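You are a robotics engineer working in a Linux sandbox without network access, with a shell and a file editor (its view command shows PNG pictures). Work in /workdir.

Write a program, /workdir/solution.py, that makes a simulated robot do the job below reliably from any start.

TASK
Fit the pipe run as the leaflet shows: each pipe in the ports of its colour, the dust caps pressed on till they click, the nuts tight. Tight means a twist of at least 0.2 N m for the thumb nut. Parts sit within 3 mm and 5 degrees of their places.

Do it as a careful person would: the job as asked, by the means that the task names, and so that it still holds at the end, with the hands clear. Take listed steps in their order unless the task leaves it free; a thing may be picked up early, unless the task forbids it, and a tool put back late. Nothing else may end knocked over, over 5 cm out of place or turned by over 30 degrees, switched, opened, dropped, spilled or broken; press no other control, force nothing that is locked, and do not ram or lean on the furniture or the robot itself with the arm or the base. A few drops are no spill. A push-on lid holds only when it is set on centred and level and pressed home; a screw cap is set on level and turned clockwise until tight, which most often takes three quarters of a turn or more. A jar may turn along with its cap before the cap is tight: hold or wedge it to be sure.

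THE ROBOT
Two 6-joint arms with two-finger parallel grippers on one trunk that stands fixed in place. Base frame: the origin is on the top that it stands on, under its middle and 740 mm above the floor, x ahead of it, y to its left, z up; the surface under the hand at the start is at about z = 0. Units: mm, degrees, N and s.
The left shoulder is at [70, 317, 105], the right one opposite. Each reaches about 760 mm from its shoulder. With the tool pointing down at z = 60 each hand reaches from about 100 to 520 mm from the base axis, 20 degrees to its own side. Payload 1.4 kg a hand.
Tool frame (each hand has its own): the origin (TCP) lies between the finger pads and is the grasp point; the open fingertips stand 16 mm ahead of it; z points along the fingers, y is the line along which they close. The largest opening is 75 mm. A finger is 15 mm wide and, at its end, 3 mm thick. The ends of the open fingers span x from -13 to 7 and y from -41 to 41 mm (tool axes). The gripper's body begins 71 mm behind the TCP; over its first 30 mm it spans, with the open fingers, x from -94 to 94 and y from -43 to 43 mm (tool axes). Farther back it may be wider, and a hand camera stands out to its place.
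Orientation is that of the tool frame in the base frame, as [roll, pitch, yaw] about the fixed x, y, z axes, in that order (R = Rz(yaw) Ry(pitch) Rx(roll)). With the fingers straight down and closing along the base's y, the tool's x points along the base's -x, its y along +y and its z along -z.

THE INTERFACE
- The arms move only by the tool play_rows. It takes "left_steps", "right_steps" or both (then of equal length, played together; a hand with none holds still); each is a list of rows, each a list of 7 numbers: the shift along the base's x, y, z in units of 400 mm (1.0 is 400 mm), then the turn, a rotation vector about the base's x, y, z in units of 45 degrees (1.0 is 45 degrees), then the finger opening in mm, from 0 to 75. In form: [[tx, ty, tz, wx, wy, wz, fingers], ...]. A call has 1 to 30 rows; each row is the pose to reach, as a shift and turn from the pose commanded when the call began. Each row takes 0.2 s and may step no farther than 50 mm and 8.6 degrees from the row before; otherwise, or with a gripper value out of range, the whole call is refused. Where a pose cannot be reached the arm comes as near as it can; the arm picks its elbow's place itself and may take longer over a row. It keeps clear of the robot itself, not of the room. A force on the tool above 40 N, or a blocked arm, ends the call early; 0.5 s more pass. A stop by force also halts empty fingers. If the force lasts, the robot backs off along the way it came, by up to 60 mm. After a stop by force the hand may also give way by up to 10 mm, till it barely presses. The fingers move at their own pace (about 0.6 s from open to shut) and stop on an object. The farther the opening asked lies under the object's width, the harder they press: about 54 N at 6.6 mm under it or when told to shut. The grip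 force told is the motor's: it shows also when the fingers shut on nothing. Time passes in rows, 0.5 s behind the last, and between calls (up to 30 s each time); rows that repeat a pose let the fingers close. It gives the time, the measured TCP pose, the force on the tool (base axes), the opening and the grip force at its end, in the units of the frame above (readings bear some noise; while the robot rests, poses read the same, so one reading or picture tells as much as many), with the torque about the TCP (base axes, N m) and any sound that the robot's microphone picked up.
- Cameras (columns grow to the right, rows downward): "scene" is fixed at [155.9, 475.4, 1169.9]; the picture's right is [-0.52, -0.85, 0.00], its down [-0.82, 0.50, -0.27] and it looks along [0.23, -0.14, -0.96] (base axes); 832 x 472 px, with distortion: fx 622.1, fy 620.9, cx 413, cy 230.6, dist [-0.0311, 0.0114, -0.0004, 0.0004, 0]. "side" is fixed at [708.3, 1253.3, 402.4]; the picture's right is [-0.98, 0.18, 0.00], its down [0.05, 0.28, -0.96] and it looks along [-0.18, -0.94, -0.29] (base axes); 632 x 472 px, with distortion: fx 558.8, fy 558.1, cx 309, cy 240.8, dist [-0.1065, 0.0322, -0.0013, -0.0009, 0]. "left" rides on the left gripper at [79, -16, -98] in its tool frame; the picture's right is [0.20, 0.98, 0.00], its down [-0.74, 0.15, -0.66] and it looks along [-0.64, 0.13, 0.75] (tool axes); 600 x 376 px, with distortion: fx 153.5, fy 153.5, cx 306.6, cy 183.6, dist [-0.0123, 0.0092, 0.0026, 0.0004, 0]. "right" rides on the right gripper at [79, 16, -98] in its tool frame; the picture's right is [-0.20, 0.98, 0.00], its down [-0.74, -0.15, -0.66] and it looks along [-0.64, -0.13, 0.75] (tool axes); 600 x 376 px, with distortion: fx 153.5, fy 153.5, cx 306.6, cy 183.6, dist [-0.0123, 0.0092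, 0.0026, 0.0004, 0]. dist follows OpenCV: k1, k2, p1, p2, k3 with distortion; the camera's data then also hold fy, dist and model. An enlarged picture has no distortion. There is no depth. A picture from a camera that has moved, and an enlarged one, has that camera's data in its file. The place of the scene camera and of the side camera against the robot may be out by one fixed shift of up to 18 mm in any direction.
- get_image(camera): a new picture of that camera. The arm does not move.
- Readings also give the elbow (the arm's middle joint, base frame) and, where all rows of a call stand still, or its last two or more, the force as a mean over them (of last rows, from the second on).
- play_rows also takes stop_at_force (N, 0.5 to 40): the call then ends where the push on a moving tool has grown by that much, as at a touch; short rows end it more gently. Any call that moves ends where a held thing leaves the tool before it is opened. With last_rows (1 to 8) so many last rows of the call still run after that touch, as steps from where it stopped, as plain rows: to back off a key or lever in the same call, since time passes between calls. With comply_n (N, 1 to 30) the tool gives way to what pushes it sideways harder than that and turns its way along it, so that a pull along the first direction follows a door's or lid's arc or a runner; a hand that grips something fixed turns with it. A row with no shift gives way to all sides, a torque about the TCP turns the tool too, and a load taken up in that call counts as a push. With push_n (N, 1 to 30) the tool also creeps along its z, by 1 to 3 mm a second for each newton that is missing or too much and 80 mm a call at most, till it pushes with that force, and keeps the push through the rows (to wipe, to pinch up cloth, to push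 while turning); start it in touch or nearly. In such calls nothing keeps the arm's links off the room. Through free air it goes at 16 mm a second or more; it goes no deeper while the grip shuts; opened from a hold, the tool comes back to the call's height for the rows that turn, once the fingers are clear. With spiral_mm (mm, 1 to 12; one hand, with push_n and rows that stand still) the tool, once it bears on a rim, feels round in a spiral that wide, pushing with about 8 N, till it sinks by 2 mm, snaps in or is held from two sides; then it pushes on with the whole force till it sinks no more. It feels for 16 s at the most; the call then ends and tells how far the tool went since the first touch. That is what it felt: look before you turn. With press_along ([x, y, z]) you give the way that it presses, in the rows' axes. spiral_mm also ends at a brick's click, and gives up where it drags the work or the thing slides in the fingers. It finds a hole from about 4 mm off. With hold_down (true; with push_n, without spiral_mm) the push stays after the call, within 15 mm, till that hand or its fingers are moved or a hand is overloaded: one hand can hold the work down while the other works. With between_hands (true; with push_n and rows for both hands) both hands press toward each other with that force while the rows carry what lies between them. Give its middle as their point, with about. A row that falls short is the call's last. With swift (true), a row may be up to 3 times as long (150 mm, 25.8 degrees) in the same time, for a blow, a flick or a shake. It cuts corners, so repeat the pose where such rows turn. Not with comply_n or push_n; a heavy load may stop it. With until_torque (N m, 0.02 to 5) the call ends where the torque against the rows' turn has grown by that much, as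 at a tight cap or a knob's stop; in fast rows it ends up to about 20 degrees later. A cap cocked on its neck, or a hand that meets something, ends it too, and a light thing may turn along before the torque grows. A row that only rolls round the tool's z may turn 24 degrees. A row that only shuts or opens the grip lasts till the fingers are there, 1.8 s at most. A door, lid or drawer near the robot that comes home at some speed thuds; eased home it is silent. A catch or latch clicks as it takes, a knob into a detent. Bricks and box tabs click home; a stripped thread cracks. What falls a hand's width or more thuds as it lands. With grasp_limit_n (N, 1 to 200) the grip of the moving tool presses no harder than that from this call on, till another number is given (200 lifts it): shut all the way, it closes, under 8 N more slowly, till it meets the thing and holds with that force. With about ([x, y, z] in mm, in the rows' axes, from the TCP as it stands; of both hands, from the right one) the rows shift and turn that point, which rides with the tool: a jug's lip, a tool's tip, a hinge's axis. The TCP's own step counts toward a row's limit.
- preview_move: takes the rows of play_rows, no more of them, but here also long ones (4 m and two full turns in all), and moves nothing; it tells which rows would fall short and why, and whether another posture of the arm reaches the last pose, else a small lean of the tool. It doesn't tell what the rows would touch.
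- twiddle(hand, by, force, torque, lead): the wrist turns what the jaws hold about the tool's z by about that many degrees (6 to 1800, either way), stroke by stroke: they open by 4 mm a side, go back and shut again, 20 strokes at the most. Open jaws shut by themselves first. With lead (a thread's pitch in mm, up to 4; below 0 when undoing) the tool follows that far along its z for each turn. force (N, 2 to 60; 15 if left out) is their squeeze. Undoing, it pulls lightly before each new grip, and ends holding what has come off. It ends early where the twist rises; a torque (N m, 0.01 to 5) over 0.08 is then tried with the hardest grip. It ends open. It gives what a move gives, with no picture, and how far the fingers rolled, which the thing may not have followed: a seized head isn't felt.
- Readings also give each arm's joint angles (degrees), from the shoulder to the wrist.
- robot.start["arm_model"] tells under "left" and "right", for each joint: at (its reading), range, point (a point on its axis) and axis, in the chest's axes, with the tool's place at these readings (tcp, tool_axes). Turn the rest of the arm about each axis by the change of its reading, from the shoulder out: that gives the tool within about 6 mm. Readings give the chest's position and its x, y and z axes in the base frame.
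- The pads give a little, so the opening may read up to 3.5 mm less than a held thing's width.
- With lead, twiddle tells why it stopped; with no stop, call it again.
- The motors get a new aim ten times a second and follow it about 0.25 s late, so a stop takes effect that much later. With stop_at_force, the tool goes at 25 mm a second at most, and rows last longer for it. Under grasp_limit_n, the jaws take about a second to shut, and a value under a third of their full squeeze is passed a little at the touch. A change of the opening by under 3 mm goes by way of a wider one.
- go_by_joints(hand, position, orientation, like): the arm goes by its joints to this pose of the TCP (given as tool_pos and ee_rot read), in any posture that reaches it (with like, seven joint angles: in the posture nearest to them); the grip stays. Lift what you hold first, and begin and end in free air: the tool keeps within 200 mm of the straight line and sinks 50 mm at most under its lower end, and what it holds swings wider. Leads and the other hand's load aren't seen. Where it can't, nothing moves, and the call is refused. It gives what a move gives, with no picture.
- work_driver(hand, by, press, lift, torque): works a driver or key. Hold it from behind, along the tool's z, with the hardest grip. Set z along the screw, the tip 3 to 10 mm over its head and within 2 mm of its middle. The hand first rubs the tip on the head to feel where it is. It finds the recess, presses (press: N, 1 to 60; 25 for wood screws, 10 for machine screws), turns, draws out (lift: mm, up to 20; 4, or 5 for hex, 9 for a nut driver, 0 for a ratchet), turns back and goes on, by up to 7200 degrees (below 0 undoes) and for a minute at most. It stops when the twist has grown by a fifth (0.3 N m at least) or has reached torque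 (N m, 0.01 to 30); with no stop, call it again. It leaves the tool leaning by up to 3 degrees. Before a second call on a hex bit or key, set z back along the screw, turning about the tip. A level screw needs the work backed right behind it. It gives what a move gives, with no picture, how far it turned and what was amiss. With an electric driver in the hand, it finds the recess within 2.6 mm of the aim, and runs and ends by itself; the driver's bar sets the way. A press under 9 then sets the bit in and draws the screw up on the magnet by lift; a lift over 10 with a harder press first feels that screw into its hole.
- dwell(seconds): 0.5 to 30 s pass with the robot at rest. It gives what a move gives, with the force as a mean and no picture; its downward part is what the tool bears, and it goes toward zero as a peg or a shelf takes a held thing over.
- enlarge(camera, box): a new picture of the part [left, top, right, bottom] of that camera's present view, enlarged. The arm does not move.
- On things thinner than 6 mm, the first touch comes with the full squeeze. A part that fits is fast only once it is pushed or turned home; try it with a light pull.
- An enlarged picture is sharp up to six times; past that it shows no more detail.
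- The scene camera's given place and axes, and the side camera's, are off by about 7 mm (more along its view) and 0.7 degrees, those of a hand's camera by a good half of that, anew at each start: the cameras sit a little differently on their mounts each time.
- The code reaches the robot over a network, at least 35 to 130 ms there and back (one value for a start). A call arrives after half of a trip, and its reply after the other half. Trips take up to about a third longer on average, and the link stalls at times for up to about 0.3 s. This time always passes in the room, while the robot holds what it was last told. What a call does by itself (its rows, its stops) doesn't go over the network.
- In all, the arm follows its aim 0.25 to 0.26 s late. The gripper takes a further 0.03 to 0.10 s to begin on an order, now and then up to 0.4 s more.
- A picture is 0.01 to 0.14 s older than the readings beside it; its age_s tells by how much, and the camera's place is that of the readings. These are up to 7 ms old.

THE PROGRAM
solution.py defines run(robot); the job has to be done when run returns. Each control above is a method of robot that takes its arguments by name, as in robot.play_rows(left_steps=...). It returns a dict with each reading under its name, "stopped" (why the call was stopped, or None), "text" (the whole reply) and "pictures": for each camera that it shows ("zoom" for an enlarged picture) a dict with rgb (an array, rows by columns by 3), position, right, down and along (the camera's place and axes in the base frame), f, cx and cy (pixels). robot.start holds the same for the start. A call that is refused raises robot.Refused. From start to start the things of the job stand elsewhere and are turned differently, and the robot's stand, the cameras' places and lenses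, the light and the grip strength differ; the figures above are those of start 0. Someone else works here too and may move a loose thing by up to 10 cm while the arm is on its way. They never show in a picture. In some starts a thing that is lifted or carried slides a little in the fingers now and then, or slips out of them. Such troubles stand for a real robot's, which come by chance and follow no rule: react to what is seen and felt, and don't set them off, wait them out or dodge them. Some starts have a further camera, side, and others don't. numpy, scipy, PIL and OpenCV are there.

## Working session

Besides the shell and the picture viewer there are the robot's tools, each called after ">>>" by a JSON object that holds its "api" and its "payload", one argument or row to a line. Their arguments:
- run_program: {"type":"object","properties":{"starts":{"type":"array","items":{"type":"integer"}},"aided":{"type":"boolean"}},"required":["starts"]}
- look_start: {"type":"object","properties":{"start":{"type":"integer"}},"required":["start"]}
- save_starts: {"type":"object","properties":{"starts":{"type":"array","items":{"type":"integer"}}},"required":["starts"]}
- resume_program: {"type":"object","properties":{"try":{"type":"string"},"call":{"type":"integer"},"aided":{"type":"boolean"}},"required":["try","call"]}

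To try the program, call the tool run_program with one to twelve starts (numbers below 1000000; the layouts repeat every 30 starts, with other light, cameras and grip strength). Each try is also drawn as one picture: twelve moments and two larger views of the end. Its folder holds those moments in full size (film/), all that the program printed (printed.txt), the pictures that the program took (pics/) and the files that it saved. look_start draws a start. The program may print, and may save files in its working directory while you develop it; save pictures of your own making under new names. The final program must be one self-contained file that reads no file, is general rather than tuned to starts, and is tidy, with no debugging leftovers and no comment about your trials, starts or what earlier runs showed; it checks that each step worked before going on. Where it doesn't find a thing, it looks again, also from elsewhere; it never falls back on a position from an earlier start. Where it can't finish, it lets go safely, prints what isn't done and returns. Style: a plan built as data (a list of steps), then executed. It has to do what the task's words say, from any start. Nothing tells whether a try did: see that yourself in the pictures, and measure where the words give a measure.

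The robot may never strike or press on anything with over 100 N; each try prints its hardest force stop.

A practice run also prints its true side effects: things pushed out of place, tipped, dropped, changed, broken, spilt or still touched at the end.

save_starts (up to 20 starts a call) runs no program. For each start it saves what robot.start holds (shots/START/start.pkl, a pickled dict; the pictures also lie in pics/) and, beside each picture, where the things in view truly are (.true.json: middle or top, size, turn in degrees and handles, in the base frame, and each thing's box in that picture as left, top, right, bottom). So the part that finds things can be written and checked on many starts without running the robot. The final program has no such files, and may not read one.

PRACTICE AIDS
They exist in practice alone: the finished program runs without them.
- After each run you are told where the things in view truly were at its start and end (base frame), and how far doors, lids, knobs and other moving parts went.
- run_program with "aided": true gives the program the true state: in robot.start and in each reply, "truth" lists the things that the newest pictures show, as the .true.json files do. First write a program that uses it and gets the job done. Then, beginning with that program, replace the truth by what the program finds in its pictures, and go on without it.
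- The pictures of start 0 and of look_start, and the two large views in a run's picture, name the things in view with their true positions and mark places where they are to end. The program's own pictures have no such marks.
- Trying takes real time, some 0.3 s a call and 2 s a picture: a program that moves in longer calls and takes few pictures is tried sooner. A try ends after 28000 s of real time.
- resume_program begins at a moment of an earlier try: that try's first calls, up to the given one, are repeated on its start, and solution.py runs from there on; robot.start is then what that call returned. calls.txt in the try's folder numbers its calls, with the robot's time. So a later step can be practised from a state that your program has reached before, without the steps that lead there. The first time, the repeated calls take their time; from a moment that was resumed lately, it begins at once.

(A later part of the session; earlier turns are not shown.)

View /workdir/v/a.png

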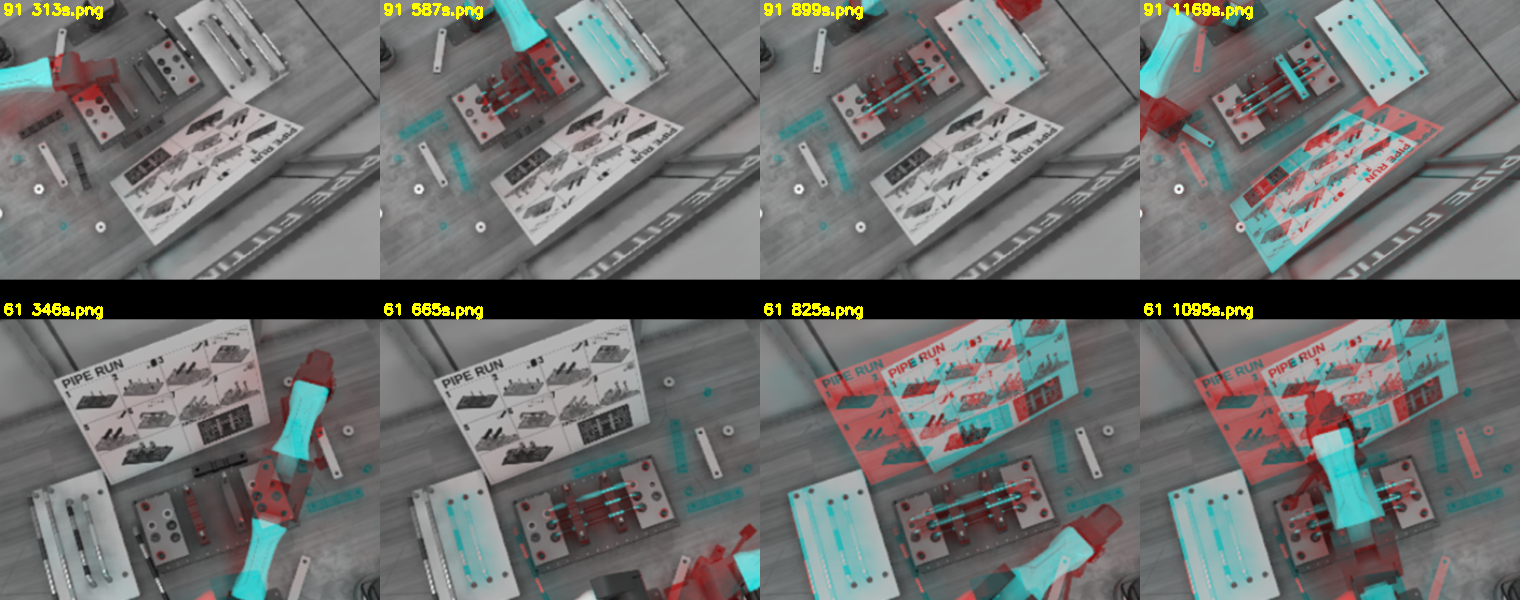

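```bash
cd /workdir; wc -l src/*; cat src/e_space.py
```

```text
   164 src/a_geom.py
   408 src/b_vision.py
   311 src/c_models.py
   126 src/d_world.py
   162 src/e_space.py
   227 src/f_arm.py
   256 src/g_see.py
   227 src/g_seek.py
   240 src/h_plan.py
   530 src/i_skills.py
    99 src/y_dbg.py
    36 src/z_run.py
  2786 total


# ---------------------------------------------------------------- keeping clear

POLE = [post(-8, 0, 0, 75, 56), Rod((-8, 0, 0), (-110, 0, 800), 34)]
ARM_FOOT = [box((-33, 43), (-105, 105), (0, 63)), post(0, 0, 0, 145, 53)]
# From the most careful to the boldest: the berth given to the arms' feet, and how much less than usual to what is by the fingers.
CAUTIONS = ((11.0, 0.0), (5.0, 0.0), (-1.0, 0.0), (-8.0, 0.0), (-8.0, 3.0), (-8.0, 6.0))
JOINT_WEIGHTS = np.array([1.0, 1.3, 1.0, 0.6, 0.6, 0.3])


class Obstacles:
    """Boxes and cylinders, from a list of (solids, pose, the berth that they are to be given)."""

    def __init__(self, scene):
        parts = [(T, berth, *solid.bounds()) for solids, T, berth in scene for solid in solids]
        parts = [(T @ inner, half, is_round, berth) for T, berth, inner, half, is_round in parts if half.min() > 0.6]
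        self.frames, self.half, self.round, self.berth = (np.array(column) for column in zip(*parts))

    def distances(self, points, rows=slice(None)):
        """From each obstacle to each point."""
        frames, half = self.frames[rows], self.half[rows, None, :]
        local = np.abs((points - frames[:, None, :3, 3]) @ frames[:, :3, :3])
        is_round = self.round[rows]
        local[is_round, :, 0] = np.hypot(local[is_round, :, 0], local[is_round, :, 1])
        local -= half
        local[is_round, :, 1] = -99
        return np.sqrt((np.maximum(local, 0) ** 2).sum(-1)) + np.minimum(local.max(-1), 0) - self.berth[rows, None]

    def gap(self, balls, enough=25.0):
        """The least gap to any of the balls, if under enough."""
        middle = balls[:, :3].mean(0)
        reach = (np.linalg.norm(balls[:, :3] - middle, axis=1) + balls[:, 3]).max()
        near = np.nonzero(self.distances(middle[None])[:, 0] < reach + enough)[0]
        return min(enough, (self.distances(balls[:, :3], near) - balls[:, 3]).min()) if len(near) else enough


def place_balls(T, balls):
    return np.c_[place(T, balls[:, :3]), balls[:, 3]]


def berth_of(scene, thing):
    """A loose thing is less well known than a fitted one, and a pipe that stands outside the tray topples at a touch."""
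    if thing.parent is not None or thing.kind is FIXTURE:
        return 4.0 * (thing.kind is LEAFLET)
    T, trays = thing.where(), [t.where() for t in scene.things if t.kind is TRAY]
    stowed = any((np.abs(place(inv(tray) @ T, thing.kind.tips)[:, :2]) < TRAY.high[:2]).all() for tray in trays)
    return 9.0 if thing.kind.stand and tilt_of(T) < 30 and not stowed else 2.0


class Space:
    """The room that one arm has while the other rests, with its fingers at some opening and perhaps a load between them."""

    def __init__(self, scene, arm, opening, ignore=(), load=None, caution=CAUTIONS[0]):
        self.arm, (foot_berth, self.leeway) = arm, caution
        around = [(t.kind.solids, t.where(), berth_of(scene, t)) for t in scene.things if t not in ignore and t.parent is not arm]
        around += [(POLE, np.eye(4), 6.0)]
        for each in scene.arms:
            around.append((ARM_FOOT, arm_ends(each.hand, each.terms)[0] @ pose(arm_foot(each.hand)), foot_berth))
            if each is not arm:
                tool = each.where(each.rest)
                balls = np.vstack([each.link_balls(each.rest), place_balls(tool, gripper_balls(each.hand, 0)[-6:])])
                around += [([post(x, y, z - r, z + r, r) for x, y, z, r in balls], np.eye(4), 20.0),
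                           ([box((-94, 12), (-50, 50), (-90, 16))], tool, 20.0)]
        self.obstacles = Obstacles(around)
        balls = gripper_balls(arm.hand, opening)
        self.corners = balls[(balls[:, 2] > 15) | (balls[:, 2] < -55)]
        self.groups = [balls[balls[:, 2] > -20], balls[balls[:, 2] <= -20]] + ([] if load is None else [load])

    def gaps(self, q):
        """The room around the fingers, that around the rest of the arm with its load, and the height over the bench."""
        T, links = self.arm.where(q), self.arm.link_balls(q)
        fingers, *rest = [place_balls(T, balls) for balls in self.groups]
        hand = np.vstack([fingers] + rest)
        own = np.linalg.norm(hand[::3, None, :3] - links[None, :4, :3], axis=-1) - hand[::3, None, 3] - links[:4, 3]
        bulk = min([own.min()] + [self.obstacles.gap(balls) for balls in rest + [links[2:]]])
        return np.array([self.obstacles.gap(fingers) + self.leeway, bulk, (hand[:, 2] - hand[:, 3]).min()])

    def gap(self, q):
        """The room for travel, for which a third of the height over the bench counts."""
        return (self.gaps(q) * (1, 1, 1 / 3)).min() if joint_room(q) > -1 else -99.0

    def open_between(self, a, b, margin):
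        steps = self.arm.rows_between(a, b, 22.0, 6.0)[:-1]
        return all(self.gap(q) >= margin for q in steps[len(steps) // 2::-1] + steps[len(steps) // 2 + 1:]) if steps else True

    def gate(self, q):
        """Readings a little above or behind q at which the arm has room all round, or as much as can be had."""
        T, first = self.arm.where(q), self.gap(q)
        best, most = q, first
        for by in (12, 25, 45, 70):
            for other in self.arm.joints(np.array([raised(T, by), backed(T, by)])):
                if most < 16 and self.gap(other) > most + 2 and self.open_between(q, other, first - 1):
                    best, most = other, self.gap(other)
        return best

    def route(self, start, goal):
        """Joint readings to pass on a short way from start to goal that keeps clear of everything."""
        room = max(2.0, min(self.gap(start), self.gap(goal)) - 1.5)
        for margin in (min(room, 14.0), min(room, 7.0), 2.0):
            way = self.by_stopovers(start, goal, margin) or self.by_trees(start, goal, margin)
            if way:
                return way
        raise Trouble(f"no free way for the {self.arm.hand} arm")

    def stopovers(self, start, goal):
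        """Postures raised above the straight way and drawn in toward the arm's foot."""
        hand, found = self.arm.hand, []
        for share in (0.0, 0.5, 1.0):
            q = start + share * (goal - start)
            T, inward = forward(hand, q), -turn((0, 0, q[0]))[:, 0]
            found += [inverse(hand, shifted(T, up * UP + back * inward)) for up in (25, 55, 95, 150) for back in (0, 70, 160)]
            found.append(np.r_[q[0], HOME[1:5], q[5]])
        return [np.clip(q, JOINT_LOW + 3, JOINT_HIGH - 3) for q in found if np.isfinite(q).all()]

    def by_stopovers(self, start, goal, margin):
        """The straight way if it is free, or else the shortest free one over some stopovers, or None."""
        if self.open_between(start, goal, margin):
            return [goal]
        nodes = np.array([start, goal] + [q for q in self.stopovers(start, goal) if self.gap(q) >= margin + 4])
        lengths, checked = np.linalg.norm((nodes[:, None] - nodes) * JOINT_WEIGHTS, axis=-1) + 4, set()
        for _ in range(60):
            before, way = dijkstra(lengths, indices=0, return_predecessors=True)[1], [1]
            if before[1] < 0:
                break
            while way[0] != 0:
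                way.insert(0, before[way[0]])
            for i, j in zip(way, way[1:]):
                if (i, j) not in checked and not self.open_between(nodes[i], nodes[j], margin):
                    lengths[i, j] = lengths[j, i] = np.inf
                    break
                checked.add((i, j))
            else:
                return list(nodes[way[1:]])
        return None

    def by_trees(self, start, goal, margin):
        """A way found by growing a tree of free ways from each end toward postures drawn at random, or None."""
        chance, likely, trees = np.random.default_rng(0), self.stopovers(start, goal), ([[start]], [[goal]])

        def is_free(q):
            wrist = chain(self.arm.hand, q)[1][4] - arm_foot(self.arm.hand)
            return wrist @ turn((0, 0, q[0]))[:, 0] > 70 and self.gap(q) >= margin + 1

        def grow(tree, target):
            way = min(tree, key=lambda each: np.linalg.norm((each[-1] - target) * JOINT_WEIGHTS))
            tree.append(way + list(itertools.takewhile(is_free, self.arm.rows_between(way[-1], target, 22.0, 6.0)))[-1:])
            return tree[-1][-1]
        for attempt in range(500):
            first, second = trees[::(-1) ** attempt]
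            target = likely[chance.integers(len(likely))] + chance.normal(0, (25, 14, 16, 22, 14, 60))
            reached = grow(first, np.clip(target, JOINT_LOW + 6, JOINT_HIGH - 6))
            if np.allclose(grow(second, reached), reached):
                return self.shortened(trees[0][-1] + trees[1][-1][-2::-1], margin)
        return None

    def shortened(self, way, margin):
        """The readings of a way after its first, without those that can be passed by."""
        if len(way) < 3:
            return way[1:]
        onward = next((k for k in range(len(way) - 1, 1, -1) if self.open_between(way[0], way[k], margin)), 1)
        return [way[onward]] + self.shortened(way[onward:], margin)
```

```bash
cd /workdir; cat src/g_see.py
```

```text
# ---------------------------------------------------------------- looking

SCAN_POSTURES = np.array([(-25, 85, 85, 45, -100), (-25, 85, 85, -45, 100)], float)
QUARTERS = [(0, 0, 300, 188), (300, 0, 600, 188), (0, 188, 300, 376), (300, 188, 600, 376)]
FINGER_WINDOW = (210, 120, 410, 246)


def resting_spread(kind, T, shift, yaw, scale=1.0):
    """How a thing that rests at about this pose may lie, with its terms scaled. A pipe may stand in the tray or astride the plate."""
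    standing = kind.stand and tilt_of(T) < 30
    return kind.lying(T, spread_of(shift, shift, *((8, 2.5, 4) if standing else (0.3, 0.1, 0.1)), yaw) * scale)


class Lookout:
    """Moves the arms about and looks at things with the hand cameras."""

    def __init__(self, robot, kinds):
        self.arms = [Arm(robot, hand) for hand in SIDE]
        self.scene = Scene(self.arms)
        self.fixture, self.tray, self.leaflet = (Thing(kind, np.eye(4)) for kind in (FIXTURE, TRAY, LEAFLET))
        self.parts = [Thing(kind, np.eye(4)) for kind in kinds]
        self.chance = np.random.default_rng(0)

    def held_by(self, arm):
        return next((thing for thing in self.scene.things if thing.parent is arm), None)

    def travel(self, arm, q):
        """Takes the arm to these readings by a free way, once the other arm is at rest."""
        for other in self.arms:
            if other is not arm and np.abs(other.q - other.rest).max() > 3:
                self.go_round(other, other.rest)
        self.go_round(arm, q)

    def reaches(self, arm, q):
        """Takes the arm to a viewpoint that it can do without, and tells whether it got there."""
        try:
            self.travel(arm, q)
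        except Trouble:
            dbg("TROUBLE viewpoint", traceback.format_exc()[-90:])  #dbg
            return False
        return True

    def go_round(self, arm, q):
        held = self.held_by(arm)
        load = None if held is None else place_balls(held.pose, held.kind.balls)
        space = Space(self.scene, arm, arm.width, load=load)
        out, into = space.gate(arm.q), space.gate(q)
        way = space.route(out, into)
        if out is not arm.q:
            arm.follow([out], SLOW)
        arm.follow(way)
        if into is not q:
            arm.follow([q], SLOW)

    def share_of(self, arm, picture, points, colour, but=None):
        """How far the picture shows this colour at those of the points that nothing hides, and how many of them these are."""
        camera = arm.camera()
        uv, rays = picture.pixels(place(inv(camera), points)), points - camera[:3, 3]
        depth = cast(self.scene.in_view(arm, but), camera[:3, 3], unit(rays))[0]
        seen = picture.inside(uv) & (depth > np.linalg.norm(rays, axis=1) - 3)
        like = likeness(sample(picture.rgb, uv[None])[0] * arm.gain, colour)
        return (like * seen).sum() / max(1, seen.sum()), seen.mean()

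    def shows(self, arm, picture, thing, T):
        """Whether the thing's colour fills its outline at this pose, and ends there."""
        kind = thing.kind
        if kind.colour is None:
            return True
        for colour in np.outer(kind.shades, kind.colour):
            within, around = (self.share_of(arm, picture, kind.lifted(T, p), colour, thing) for p in (kind.inner, kind.outer))
            dbg("shows", kind.name, within, around)  #dbg
            if within[1] > 0.3 and within[0] - around[0] > 0.3:
                return True
        return False

    def snap(self, arm, thing, points=None):
        """A close picture of the thing, or of these points, wide enough for what is uncertain."""
        self.scene.drift(arm)
        H = self.scene.sensitivity(arm, thing)
        slack = 2 + 2 * np.sqrt(np.trace((H @ self.scene.cover @ H.T)[:3, :3]) / 3)
        return arm.picture(arm.window(thing.kind.around(thing.where(), slack) if points is None else points))

    def correct(self, arm, thing, picture, least=0.4, sure=0.0):
        """Corrects what is known by how the picture shows the thing, and tells whether it does.

        The edges' support must reach least. Where it is less than sure, the colour must be right too."""
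        fit = self.scene.measure(arm, thing, picture)
        seen = fit.support >= least and fit.count >= 8 and (fit.support >= sure or self.shows(arm, picture, thing, fit.pose))
        dbg_fit("correct", self, arm, thing, [picture], fit, seen)  #dbg
        if seen:
            self.scene.accept(arm, thing, fit)
        return seen

    def check_camera(self, arm):
        """Finds how the camera sits on its mount, from the fingers' outline."""
        for opening in (OPEN, 20.0):
            arm.set_grip(opening)
            fingers = Thing(Kind("fingers", gripper_solids(arm.width)), np.eye(4), arm)
            if not self.correct(arm, fingers, arm.picture(FINGER_WINDOW), 0.3):
                raise Trouble(f"the {arm.hand} camera does not show the fingers")

    def wide_view(self, arm, windows):
        self.scene.drift(arm)
        pictures = [arm.picture(window) for window in windows]
        gains = [gain for gain in (picture.white_gain() for picture in pictures) if gain is not None]
        if gains:
            arm.gain = np.median(gains, 0)
        return pictures

    def sightings(self, arm, pictures, kind, count):
        """Poses at which a thing of this kind seems to stand, leaving out what is known to be something else."""
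        beneath = (FIXTURE, TRAY, ROOM) if kind.stand else (ROOM,)
        known = [(t.kind.solids, t.where()) for t in self.scene.things if t.kind not in beneath and (t.kind is not kind or t.parent)]
        masks = [p.uncovered(arm.camera(), known + self.scene.robot_solids(arm)) for p in pictures]
        return match_pattern(pictures, masks, arm.camera(), arm.gain, kind, count)

    def identify(self, arm, thing, T):
        """Looks closely at a pose where the thing seems to stand, and notes it there if it does."""
        kind = thing.kind
        picture = arm.picture(arm.window(kind.around(T, 14)))
        views = [self.scene.view(arm, picture)]
        spread = resting_spread(kind, T, 4, 2.5) + spread_of(0, 0, 1, 0.3, 0.3, 0) * (60 if kind is FIXTURE else 6)
        if kind is FIXTURE:
            fits = [fit_body(views, kind.solids, T @ half, spread) for half in kind.turns]
            colours = [self.port_colours(arm, picture, fit.pose) for fit in fits]
            fit, seen = fits[np.argmax(colours)], max(colours) > 0.1 + 2 * min(colours)
        else:
            fit = fit_body(views, kind.solids, T, spread)
            seen = self.shows(arm, picture, thing, fit.pose)
            if seen and kind.stand:
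                legs = fit_details(views, kind.solids[LEGS], kind.solids, fit.pose)
                dbg("legs", legs.support, legs.count)  #dbg
                seen = legs.support > 0.3 and (legs.count > 13 or fit.support > 0.7) and place(fit.pose, kind.tips)[:, 2].min() > -12
        seen = seen and fit.support > (0.52 if "block" in kind.name else 0.4) and fit.count > 10
        dbg_fit("identify", self, arm, thing, [picture], fit, seen, T)  #dbg
        if seen:
            upright = flat_pose(*fit.pose[:2, 3], kind.stand, yaw_of(fit.pose))
            self.scene.put(thing, upright, None, resting_spread(kind, upright, 40, 10))
            self.scene.accept(arm, thing, self.scene.measure(arm, thing, picture, start=fit.pose))
        return seen

    def port_colours(self, arm, picture, T):
        """How well the rings around the ports have their colours with the plate at this pose."""
        shares = []
        for colour, (x, y) in PORTS.items():
            points = np.vstack([np.c_[ring(9.4) + (end * x, y), np.full(12, PORT_TOP + 0.3)] for end in (-1, 1)])
            shares.append(self.share_of(arm, picture, place(T, points), RGB[colour])[0])
        dbg("ports", np.array(shares))  #dbg
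        return np.mean(shares)

    def find_fixture(self):
        """Looks all round with the arms drawn in, since the walls are not known until the base plate is."""
        starts = [arm.q[0] for arm in self.arms]
        for swing in (0, -45, 45, -90, 90):
            for arm, start in zip(self.arms, starts):
                for posture in SCAN_POSTURES:
                    arm.follow([np.r_[np.clip(start + swing * SIDE[arm.hand], -120, 120), posture]])
                    arm.rest = arm.q
                    pictures = self.wide_view(arm, [(0, 0, 600, 376)])
                    if any(self.identify(arm, self.fixture, T) for T in self.sightings(arm, pictures, FIXTURE, 2)):
                        return
        raise Trouble("the base plate was not found")

    def get_bearings(self):
        for arm in self.arms:
            arm.anchor()
            arm.follow([np.r_[arm.q[0], HOME[1:]]])
            arm.rest = arm.q
            self.check_camera(arm)
        self.find_fixture()
        leaning = carry_over(inv(pose(R=LEAFLET_PLACE[:3, :3])))
        self.scene.put(Thing(ROOM, np.eye(4)), np.eye(4), self.fixture, np.zeros((6, 6)))
        self.scene.put(self.tray, TRAY_PLACE, self.fixture, spread_of(5, 5, 0.3, 0.1, 0.1, 1))
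        self.scene.put(self.leaflet, LEAFLET_PLACE, self.fixture, leaning @ spread_of(28, 16, 1, 0.7, 0.1, 4) @ leaning.T)
        for arm in self.arms:
            space = Space(self.scene, arm, OPEN)
            rest = max((np.r_[outward * SIDE[arm.hand], posture] for posture in REST_POSTURES for outward in (90, 60, 120)), key=space.gap)
            arm.follow(space.route(arm.q, rest))
            arm.rest = rest

    def viewpoints(self, points):
        """Free scanning postures of both arms, each with how well it shows each of the points and in which quarter."""
        tall = [(t.kind.solids, t.where()) for t in (self.leaflet,)]
        found = []
        for arm in self.arms:
            space = Space(self.scene, arm, arm.width)
            for q in (np.r_[base, posture] for base in range(-100, 101, 25) for posture in SCAN_POSTURES):
                if space.gap(q) > 20:
                    camera = arm.camera(q)
                    uv, rays = arm.lens.pixels(place(inv(camera), points)), points - camera[:3, 3]
                    free = arm.lens.uncovered(camera, tall + self.scene.robot_solids(arm, q))
                    free = sample(cv2.erode(free, np.ones((13, 13)), borderValue=0), uv[None])[0]
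                    quality = free * np.clip((-unit(rays)[:, 2] - 0.55) / 0.3, 0, 1)
                    found.append((arm, q, quality, (uv[:, 0] > 300) + 2 * (uv[:, 1] > 188)))
        return found

    def on_bench(self, point):
        x, y, _ = place(inv(self.fixture.where()), point)
        return np.abs(BENCH_AREA - (x, y)).sum(1).min() < 30

    def spot(self, arm, pictures):
        """Finds those of the missing parts that these pictures show."""
        for kind in dict.fromkeys(part.kind for part in sorted(self.missing(), key=lambda part: -part.kind.high[0])):
            alike = [part for part in self.parts if part.kind is kind]
            poses = [T for T in self.sightings(arm, pictures, kind, len(alike) + 2) if self.on_bench(T[:3, 3])]
            known = [part.where()[:2, 3] for part in alike if part in self.scene.things]
            pairs = sorted((np.linalg.norm(T[:2, 3] - at), i, j) for i, T in enumerate(poses) for j, at in enumerate(known))
            matched = {}
            for distance, i, j in pairs:
                if distance < 40 and i not in matched and j not in matched.values():
                    matched[i] = j
            for i, T in enumerate(poses):
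                wanted = [part for part in alike if part not in self.scene.things]
                if wanted and i not in matched:
                    self.identify(arm, wanted[0], T)

    def missing(self):
        return [part for part in self.parts if part not in self.scene.things]

    def forget(self, part):
        part.pose, part.parent = part.where(), None
        if part in self.scene.things:
            self.scene.drop(part)

    def scan(self, centre, reach):
        """Looks over the bench from one viewpoint after another, first within reach of centre. Gives the arm and its pictures."""
        points = place(self.fixture.where(), np.c_[BENCH_AREA, np.full(len(BENCH_AREA), 10.0)])
        need = 0.01 + np.exp(-0.5 * (np.linalg.norm(points[:, :2] - centre[:2], axis=1) / reach) ** 2)
        options = self.viewpoints(points)
        for _ in range(min(14, len(options))):
            gains = [need @ quality / (250 + np.abs(q - arm.q).max()) for arm, q, quality, _ in options]
            arm, q, quality, quarter = options.pop(int(np.argmax(gains)))
            if self.reaches(arm, q):
                self.check_furniture(arm)
                worth = np.bincount(quarter, need * quality, 4)
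                yield arm, self.wide_view(arm, [window for window, w in zip(QUARTERS, worth) if w >= 0.06 * worth.max()])
                need *= 1 - 0.85 * quality

    def survey(self):
        """Finds the parts that stand upright. The others are thought to be at the base plate, for want of a better guess."""
        for arm, pictures in self.scan(self.fixture.where()[:3, 3], 500.0):
            self.spot(arm, pictures)
            if not self.missing():
                break
        for part in self.missing():
            part.pose = self.fixture.where()

    def check_furniture(self, arm):
        """Takes a bearing on the base plate, and on the tray and the leaflet the first time that they show well."""
        free = arm.lens.uncovered(arm.camera(), self.scene.robot_solids(arm))
        for thing in (self.fixture, self.tray, self.leaflet):
            uv = arm.lens.pixels(place(inv(arm.camera()), thing.kind.around(thing.where(), 0)))
            if not thing.fitted and sample(free, uv[None]).mean() > 0.6:
                thing.fitted = self.correct(arm, thing, self.snap(arm, thing)) and thing is not self.fixture
```

```bash
cd /workdir; cat src/d_world.py; grep -n -i "leaflet" src/*.py | grep -v "^src/g_see"; cat t72.py; cat t33.py; cat t21.py
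```

```text
# ---------------------------------------------------------------- what is known of the scene

# What lies between an arm's readings and the truth, with the usual value and spread of each term.
FOOT, ZEROS, SAG, TIP, MOUNT, LOCAL = slice(0, 6), slice(6, 11), slice(11, 14), slice(14, 17), slice(17, 23), slice(23, 29)
ARM_TERMS = np.array([3, -3, -3, -0.15, -1, 0, 0, 0.3, 0, 0, 0, 0.055, 0.03, 0.3, -1, 0, -2, 1, 0, 3] + [0] * 9, float)
ARM_SPREAD = np.array([9, 5, 3.5, 0.4, 0.6, 0.5, 0.8, 0.8, 3, 2, 3.5, 0.03, 0.06, 0.15, 1.5, 1.5, 1.5,
                       5, 5, 5, 0.35, 0.35, 0.35, 1.0, 1.0, 1.0, 0.25, 0.25, 0.25])


def joint_errors(q, terms):
    shoulder, elbow, wrist = terms[SAG]
    return np.r_[0, terms[ZEROS]] + weight_torques(q) * (0, shoulder, elbow, wrist, wrist, 0)


def arm_ends(hand, terms):
    """The poses that go before and behind the nominal chain."""
    foot = arm_foot(hand)
    return pose(foot) @ nudge(terms[FOOT]) @ pose(-foot), pose(terms[TIP]) @ nudge(terms[LOCAL])


class Thing:
    """Its pose is given in its parent: an arm's tool, another thing, or the bench for None.

    A part that has been examined from all round may lie any way up."""

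    def __init__(self, kind, T, parent=None):
        self.kind, self.pose, self.parent = kind, T, parent
        self.slot, self.fitted, self.examined = None, False, False

    def where(self):
        return self.pose if self.parent is None else self.parent.where() @ self.pose

    def solids(self):
        return self.kind.details if self.examined else self.kind.solids


class Scene:
    """Keeps the things' poses and the arms' calibration, as one Kalman filter over all that the hand cameras see."""

    def __init__(self, arms):
        self.arms, self.things = arms, []
        for k, arm in enumerate(arms):
            arm.slot = slice(k * len(ARM_TERMS), (k + 1) * len(ARM_TERMS))
        self.cover = np.diag(np.tile(ARM_SPREAD ** 2, len(arms)))

    def put(self, thing, T, parent, spread):
        """Adds the thing, or forgets what was known of it, and gives it this pose."""
        if thing.slot is None:
            thing.slot = slice(len(self.cover), len(self.cover) + 6)
            self.cover = np.pad(self.cover, (0, 6))
        if thing not in self.things:
            self.things.append(thing)
        thing.pose, thing.parent = T, parent
        self.cover[thing.slot, :] = self.cover[:, thing.slot] = 0
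        self.cover[thing.slot, thing.slot] = spread
        return thing

    def loosen(self, thing, spread):
        self.cover[thing.slot, thing.slot] += spread

    def drop(self, thing):
        self.things.remove(thing)
        if thing.slot.stop == len(self.cover):
            self.cover, thing.slot = self.cover[:-6, :-6].copy(), None

    def drift(self, arm):
        """The part of the calibration that holds only nearby fades with the way gone since the last look."""
        gone = nudge_of(inv(arm.last_look) @ arm.where())
        keep = 0.95 * np.exp(-np.linalg.norm(gone[:3]) / 120 - np.linalg.norm(gone[3:]) / 25)
        local = np.arange(len(self.cover))[arm.slot][LOCAL]
        arm.terms[LOCAL] *= keep
        self.cover[local, :] *= keep
        self.cover[:, local] *= keep
        self.cover[local, local] += (1 - keep ** 2) * ARM_SPREAD[LOCAL] ** 2
        arm.last_look = arm.where()

    def sensitivity(self, arm, thing):
        """How the thing seems nudged, as this arm's camera sees it, by an error in each term of the filter."""
        H, back = np.zeros((6, len(self.cover))), inv(thing.where()) @ arm.camera()
        owners = [thing]
        while owners[-1].parent is not None:
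            owners.append(owners[-1].parent)
        for owner in owners:
            if isinstance(owner, Thing) and owner.slot is not None:
                H[:, owner.slot] = carry_over(inv(thing.where()) @ owner.where())
        for moved in self.arms:
            if moved is arm or moved in owners:
                for k in range(len(ARM_TERMS)):
                    moved.terms[k] += 0.01
                    H[:, moved.slot.start + k] = nudge_of(back @ inv(arm.camera()) @ thing.where()) / 0.01
                    moved.terms[k] -= 0.01
        return H

    def in_view(self, arm, but=None):
        """All else that is known, as a list of (solids, pose)."""
        others = [(t.kind.solids, t.where()) for t in self.things if t is not but and t.kind is not ROOM]
        return others + self.robot_solids(arm) * (but is None or but.kind.name != "fingers")

    def robot_solids(self, arm, q=None):
        """The whole robot as a list of (solids, pose), with this arm at the readings q if they are given."""
        return [(POLE, np.eye(4))] + [part for each in self.arms for part in each.solids(q if each is arm else None)]

    def view(self, arm, picture, but=None):
        return View(picture, arm.camera(), self.in_view(arm, but))

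    def measure(self, arm, thing, picture, start=None):
        H = self.sensitivity(arm, thing)
        spread = H @ self.cover @ H.T + spread_of(0.02, 0.02, 0.02, 0.005, 0.005, 0.005)
        fit = fit_body([self.view(arm, picture, thing)], thing.solids(), thing.where(), spread, start=start)
        fit.sensitivity, fit.spread = H, spread
        return fit

    def accept(self, arm, thing, fit):
        seen = inv(arm.camera()) @ fit.pose
        gain = self.cover @ fit.sensitivity.T @ np.linalg.inv(fit.spread)
        for _ in range(3):
            change = gain @ nudge_of(inv(thing.where()) @ arm.camera() @ seen)
            for each in self.arms:
                each.terms += change[each.slot]
            for each in self.things:
                each.pose = each.pose @ nudge(change[each.slot])
        left = np.linalg.inv(np.linalg.inv(fit.spread) + 0.3 * fit.info)
        self.cover -= gain @ (fit.spread - left) @ gain.T
        self.cover = (self.cover + self.cover.T) / 2
src/c_models.py:304:# The workplace as it is laid out around the base plate, whose y points to the leaflet and the wall behind it.
src/c_models.py:306:LEAFLET = Kind("leaflet", [box((-210, 210), (0, 3), (0, 297), RGB["paper"], 1.0), box((-205, 205), (4, 120), (40, 285))])
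src/c_models.py:310:TRAY_PLACE, LEAFLET_PLACE = pose((-315, 35, 0)), pose((0, 182, 5), turn((-30.5, 0, 0)))
src/e_space.py:45:        return 4.0 * (thing.kind is LEAFLET)
src/y_dbg.py:63:    return {k.name: k for k in list(KINDS.values()) + [FIXTURE, TRAY, LEAFLET, ROOM]}
from t33 import *
from view import run_log
job=snap('024_start91',1268,1)
N=run_log('024_start91')['notes'];n=[n for n in N if 1360 in n['pics']][-1];print(n.keys())
T=n['T'] if 'T' in n else n['pose']
job.leaflet.pose=inv(job.fixture.where())@T
print(job.leaflet.pose[:3,3],turn_of(job.leaflet.pose[:3,:3]))
nut=job.loose(KINDS['nut'])[0];print(nut.where()[:3,3],place(inv(T),nut.where()[:3,3]))
for arm in job.arms:
    sp=Space(job.scene,arm,nut.kind.grips.opening,(nut,),None,CAUTIONS[3])
    h=Holds(sp,nut.kind.grips,nut.where()@nut.kind.turns)
    res=[]
    for at in np.argwhere(np.isfinite(h.cost)):
        G=np.array([sp.gaps(q) for q in h.stages(*at)]).min(0);res.append((min(G[:2]),G,h.cost[tuple(at)],turn_of(nut.kind.grips.poses[at[1]][:3,:3]@TOOL_DOWN),yaw_of(h.poses[at[0]])))
    print(arm.hand,len(res))
    for r in sorted(res,key=lambda r:-r[0])[:5]: print(r[1:])
    for r in sorted(res,key=lambda r:-r[1][1])[:2]: print('  bulk',r[1:])
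from dev import *
from mock import Mock
def snap(r,call,s=0):
    S=pickle.load(open(f'/workdir/runs/{r}/log.pkl','rb'))['snaps']
    call=max(c for c in S if c<=call)
    return dbg_load(S[call][1],Counted(Mock(s)))
if __name__=='__main__':
    job=snap('013_start0',55)
    from t19 import true_base
    print(job.fixture.where()[:3,3],yaw_of(job.fixture.where()),true_base(0)[:3,3],yaw_of(true_base(0)),[a.rest for a in job.arms])
    cap=[p for p in job.parts if p.kind is KINDS['cap']][0]
    for seat in cap_seats():
        P=Planner(job.scene,job.fixture,cap,seat)
        T=job.fixture.where()@seat.pose
        for h in P.ends:
            n0=np.isfinite(h.cost).sum()
            print(T[:3,3],h.space.arm.hand,n0,end=' ')
            if n0:
                G=np.array([min((h.space.gaps(q) for q in h.joints[(slice(None),)+tuple(at)]),key=lambda g:(g+BULK_ALLOWANCE).min()) for at in np.argwhere(np.isfinite(h.cost))])
                print(G[(G+BULK_ALLOWANCE).min(1).argmax()],end='')
            print()
# dry run of the skills with the kinematic mock and vision switched off
from t19 import *
exec(open('src/z_run.py').read())
real_fit=fit_body
fit_body=lambda v,s,g,*a,**k: Fit(g,np.eye(6),1.,50.)
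import t19,dev;dev.fit_body=fit_body
for s in map(int,sys.argv[1:]):
    job=true_job(s,Fitter);m=job.arms[0].robot._robot
    for a in job.arms: m.q[a.hand]=a.q.copy();a.anchor()
    Lookout.correct=lambda *a,**k:True;Seeker.seek=lambda *a:None
    Arm.twist=lambda a:0.7*(a.grip==0);Handling.catch_thread=(lambda old:lambda h,a:old(h,a)&False)(Handling.catch_thread)
    pr=m.play_rows
    gj=m.go_by_joints
    def play_rows(**k):
        r=(gj if 'position' in k else pr)(**k)
        for h in SIDE:
            w=job.handling.width if job.handling else 0
            if r[h+"_grip_width"]<w: r[h+"_grip_width"]=w-1;r[h+"_grasp_force"]=50
        r['text']='heard: snap';return r
    m.play_rows=m.go_by_joints=play_rows;os.chdir('/tmp');t0=time.time()
    try:
      for _,seats,skill in PLAN:
        for seat in seats:
            if any(p.kind is seat.kind and p.parent is None for p in job.parts): m.cur=seat.kind;job.fill(seat,skill)
    except Exception: print(traceback.format_exc()[-900:])
    open('/tmp/dry.txt','w').write('\n'.join(DBG['lines']));print(s,m.t,m.n,time.time()-t0,[l[:150] for l in DBG['lines'] if 'TROUBLE' in l or 'RIM' in l][:5]);DBG['lines'].clear();os.chdir('/workdir')
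```

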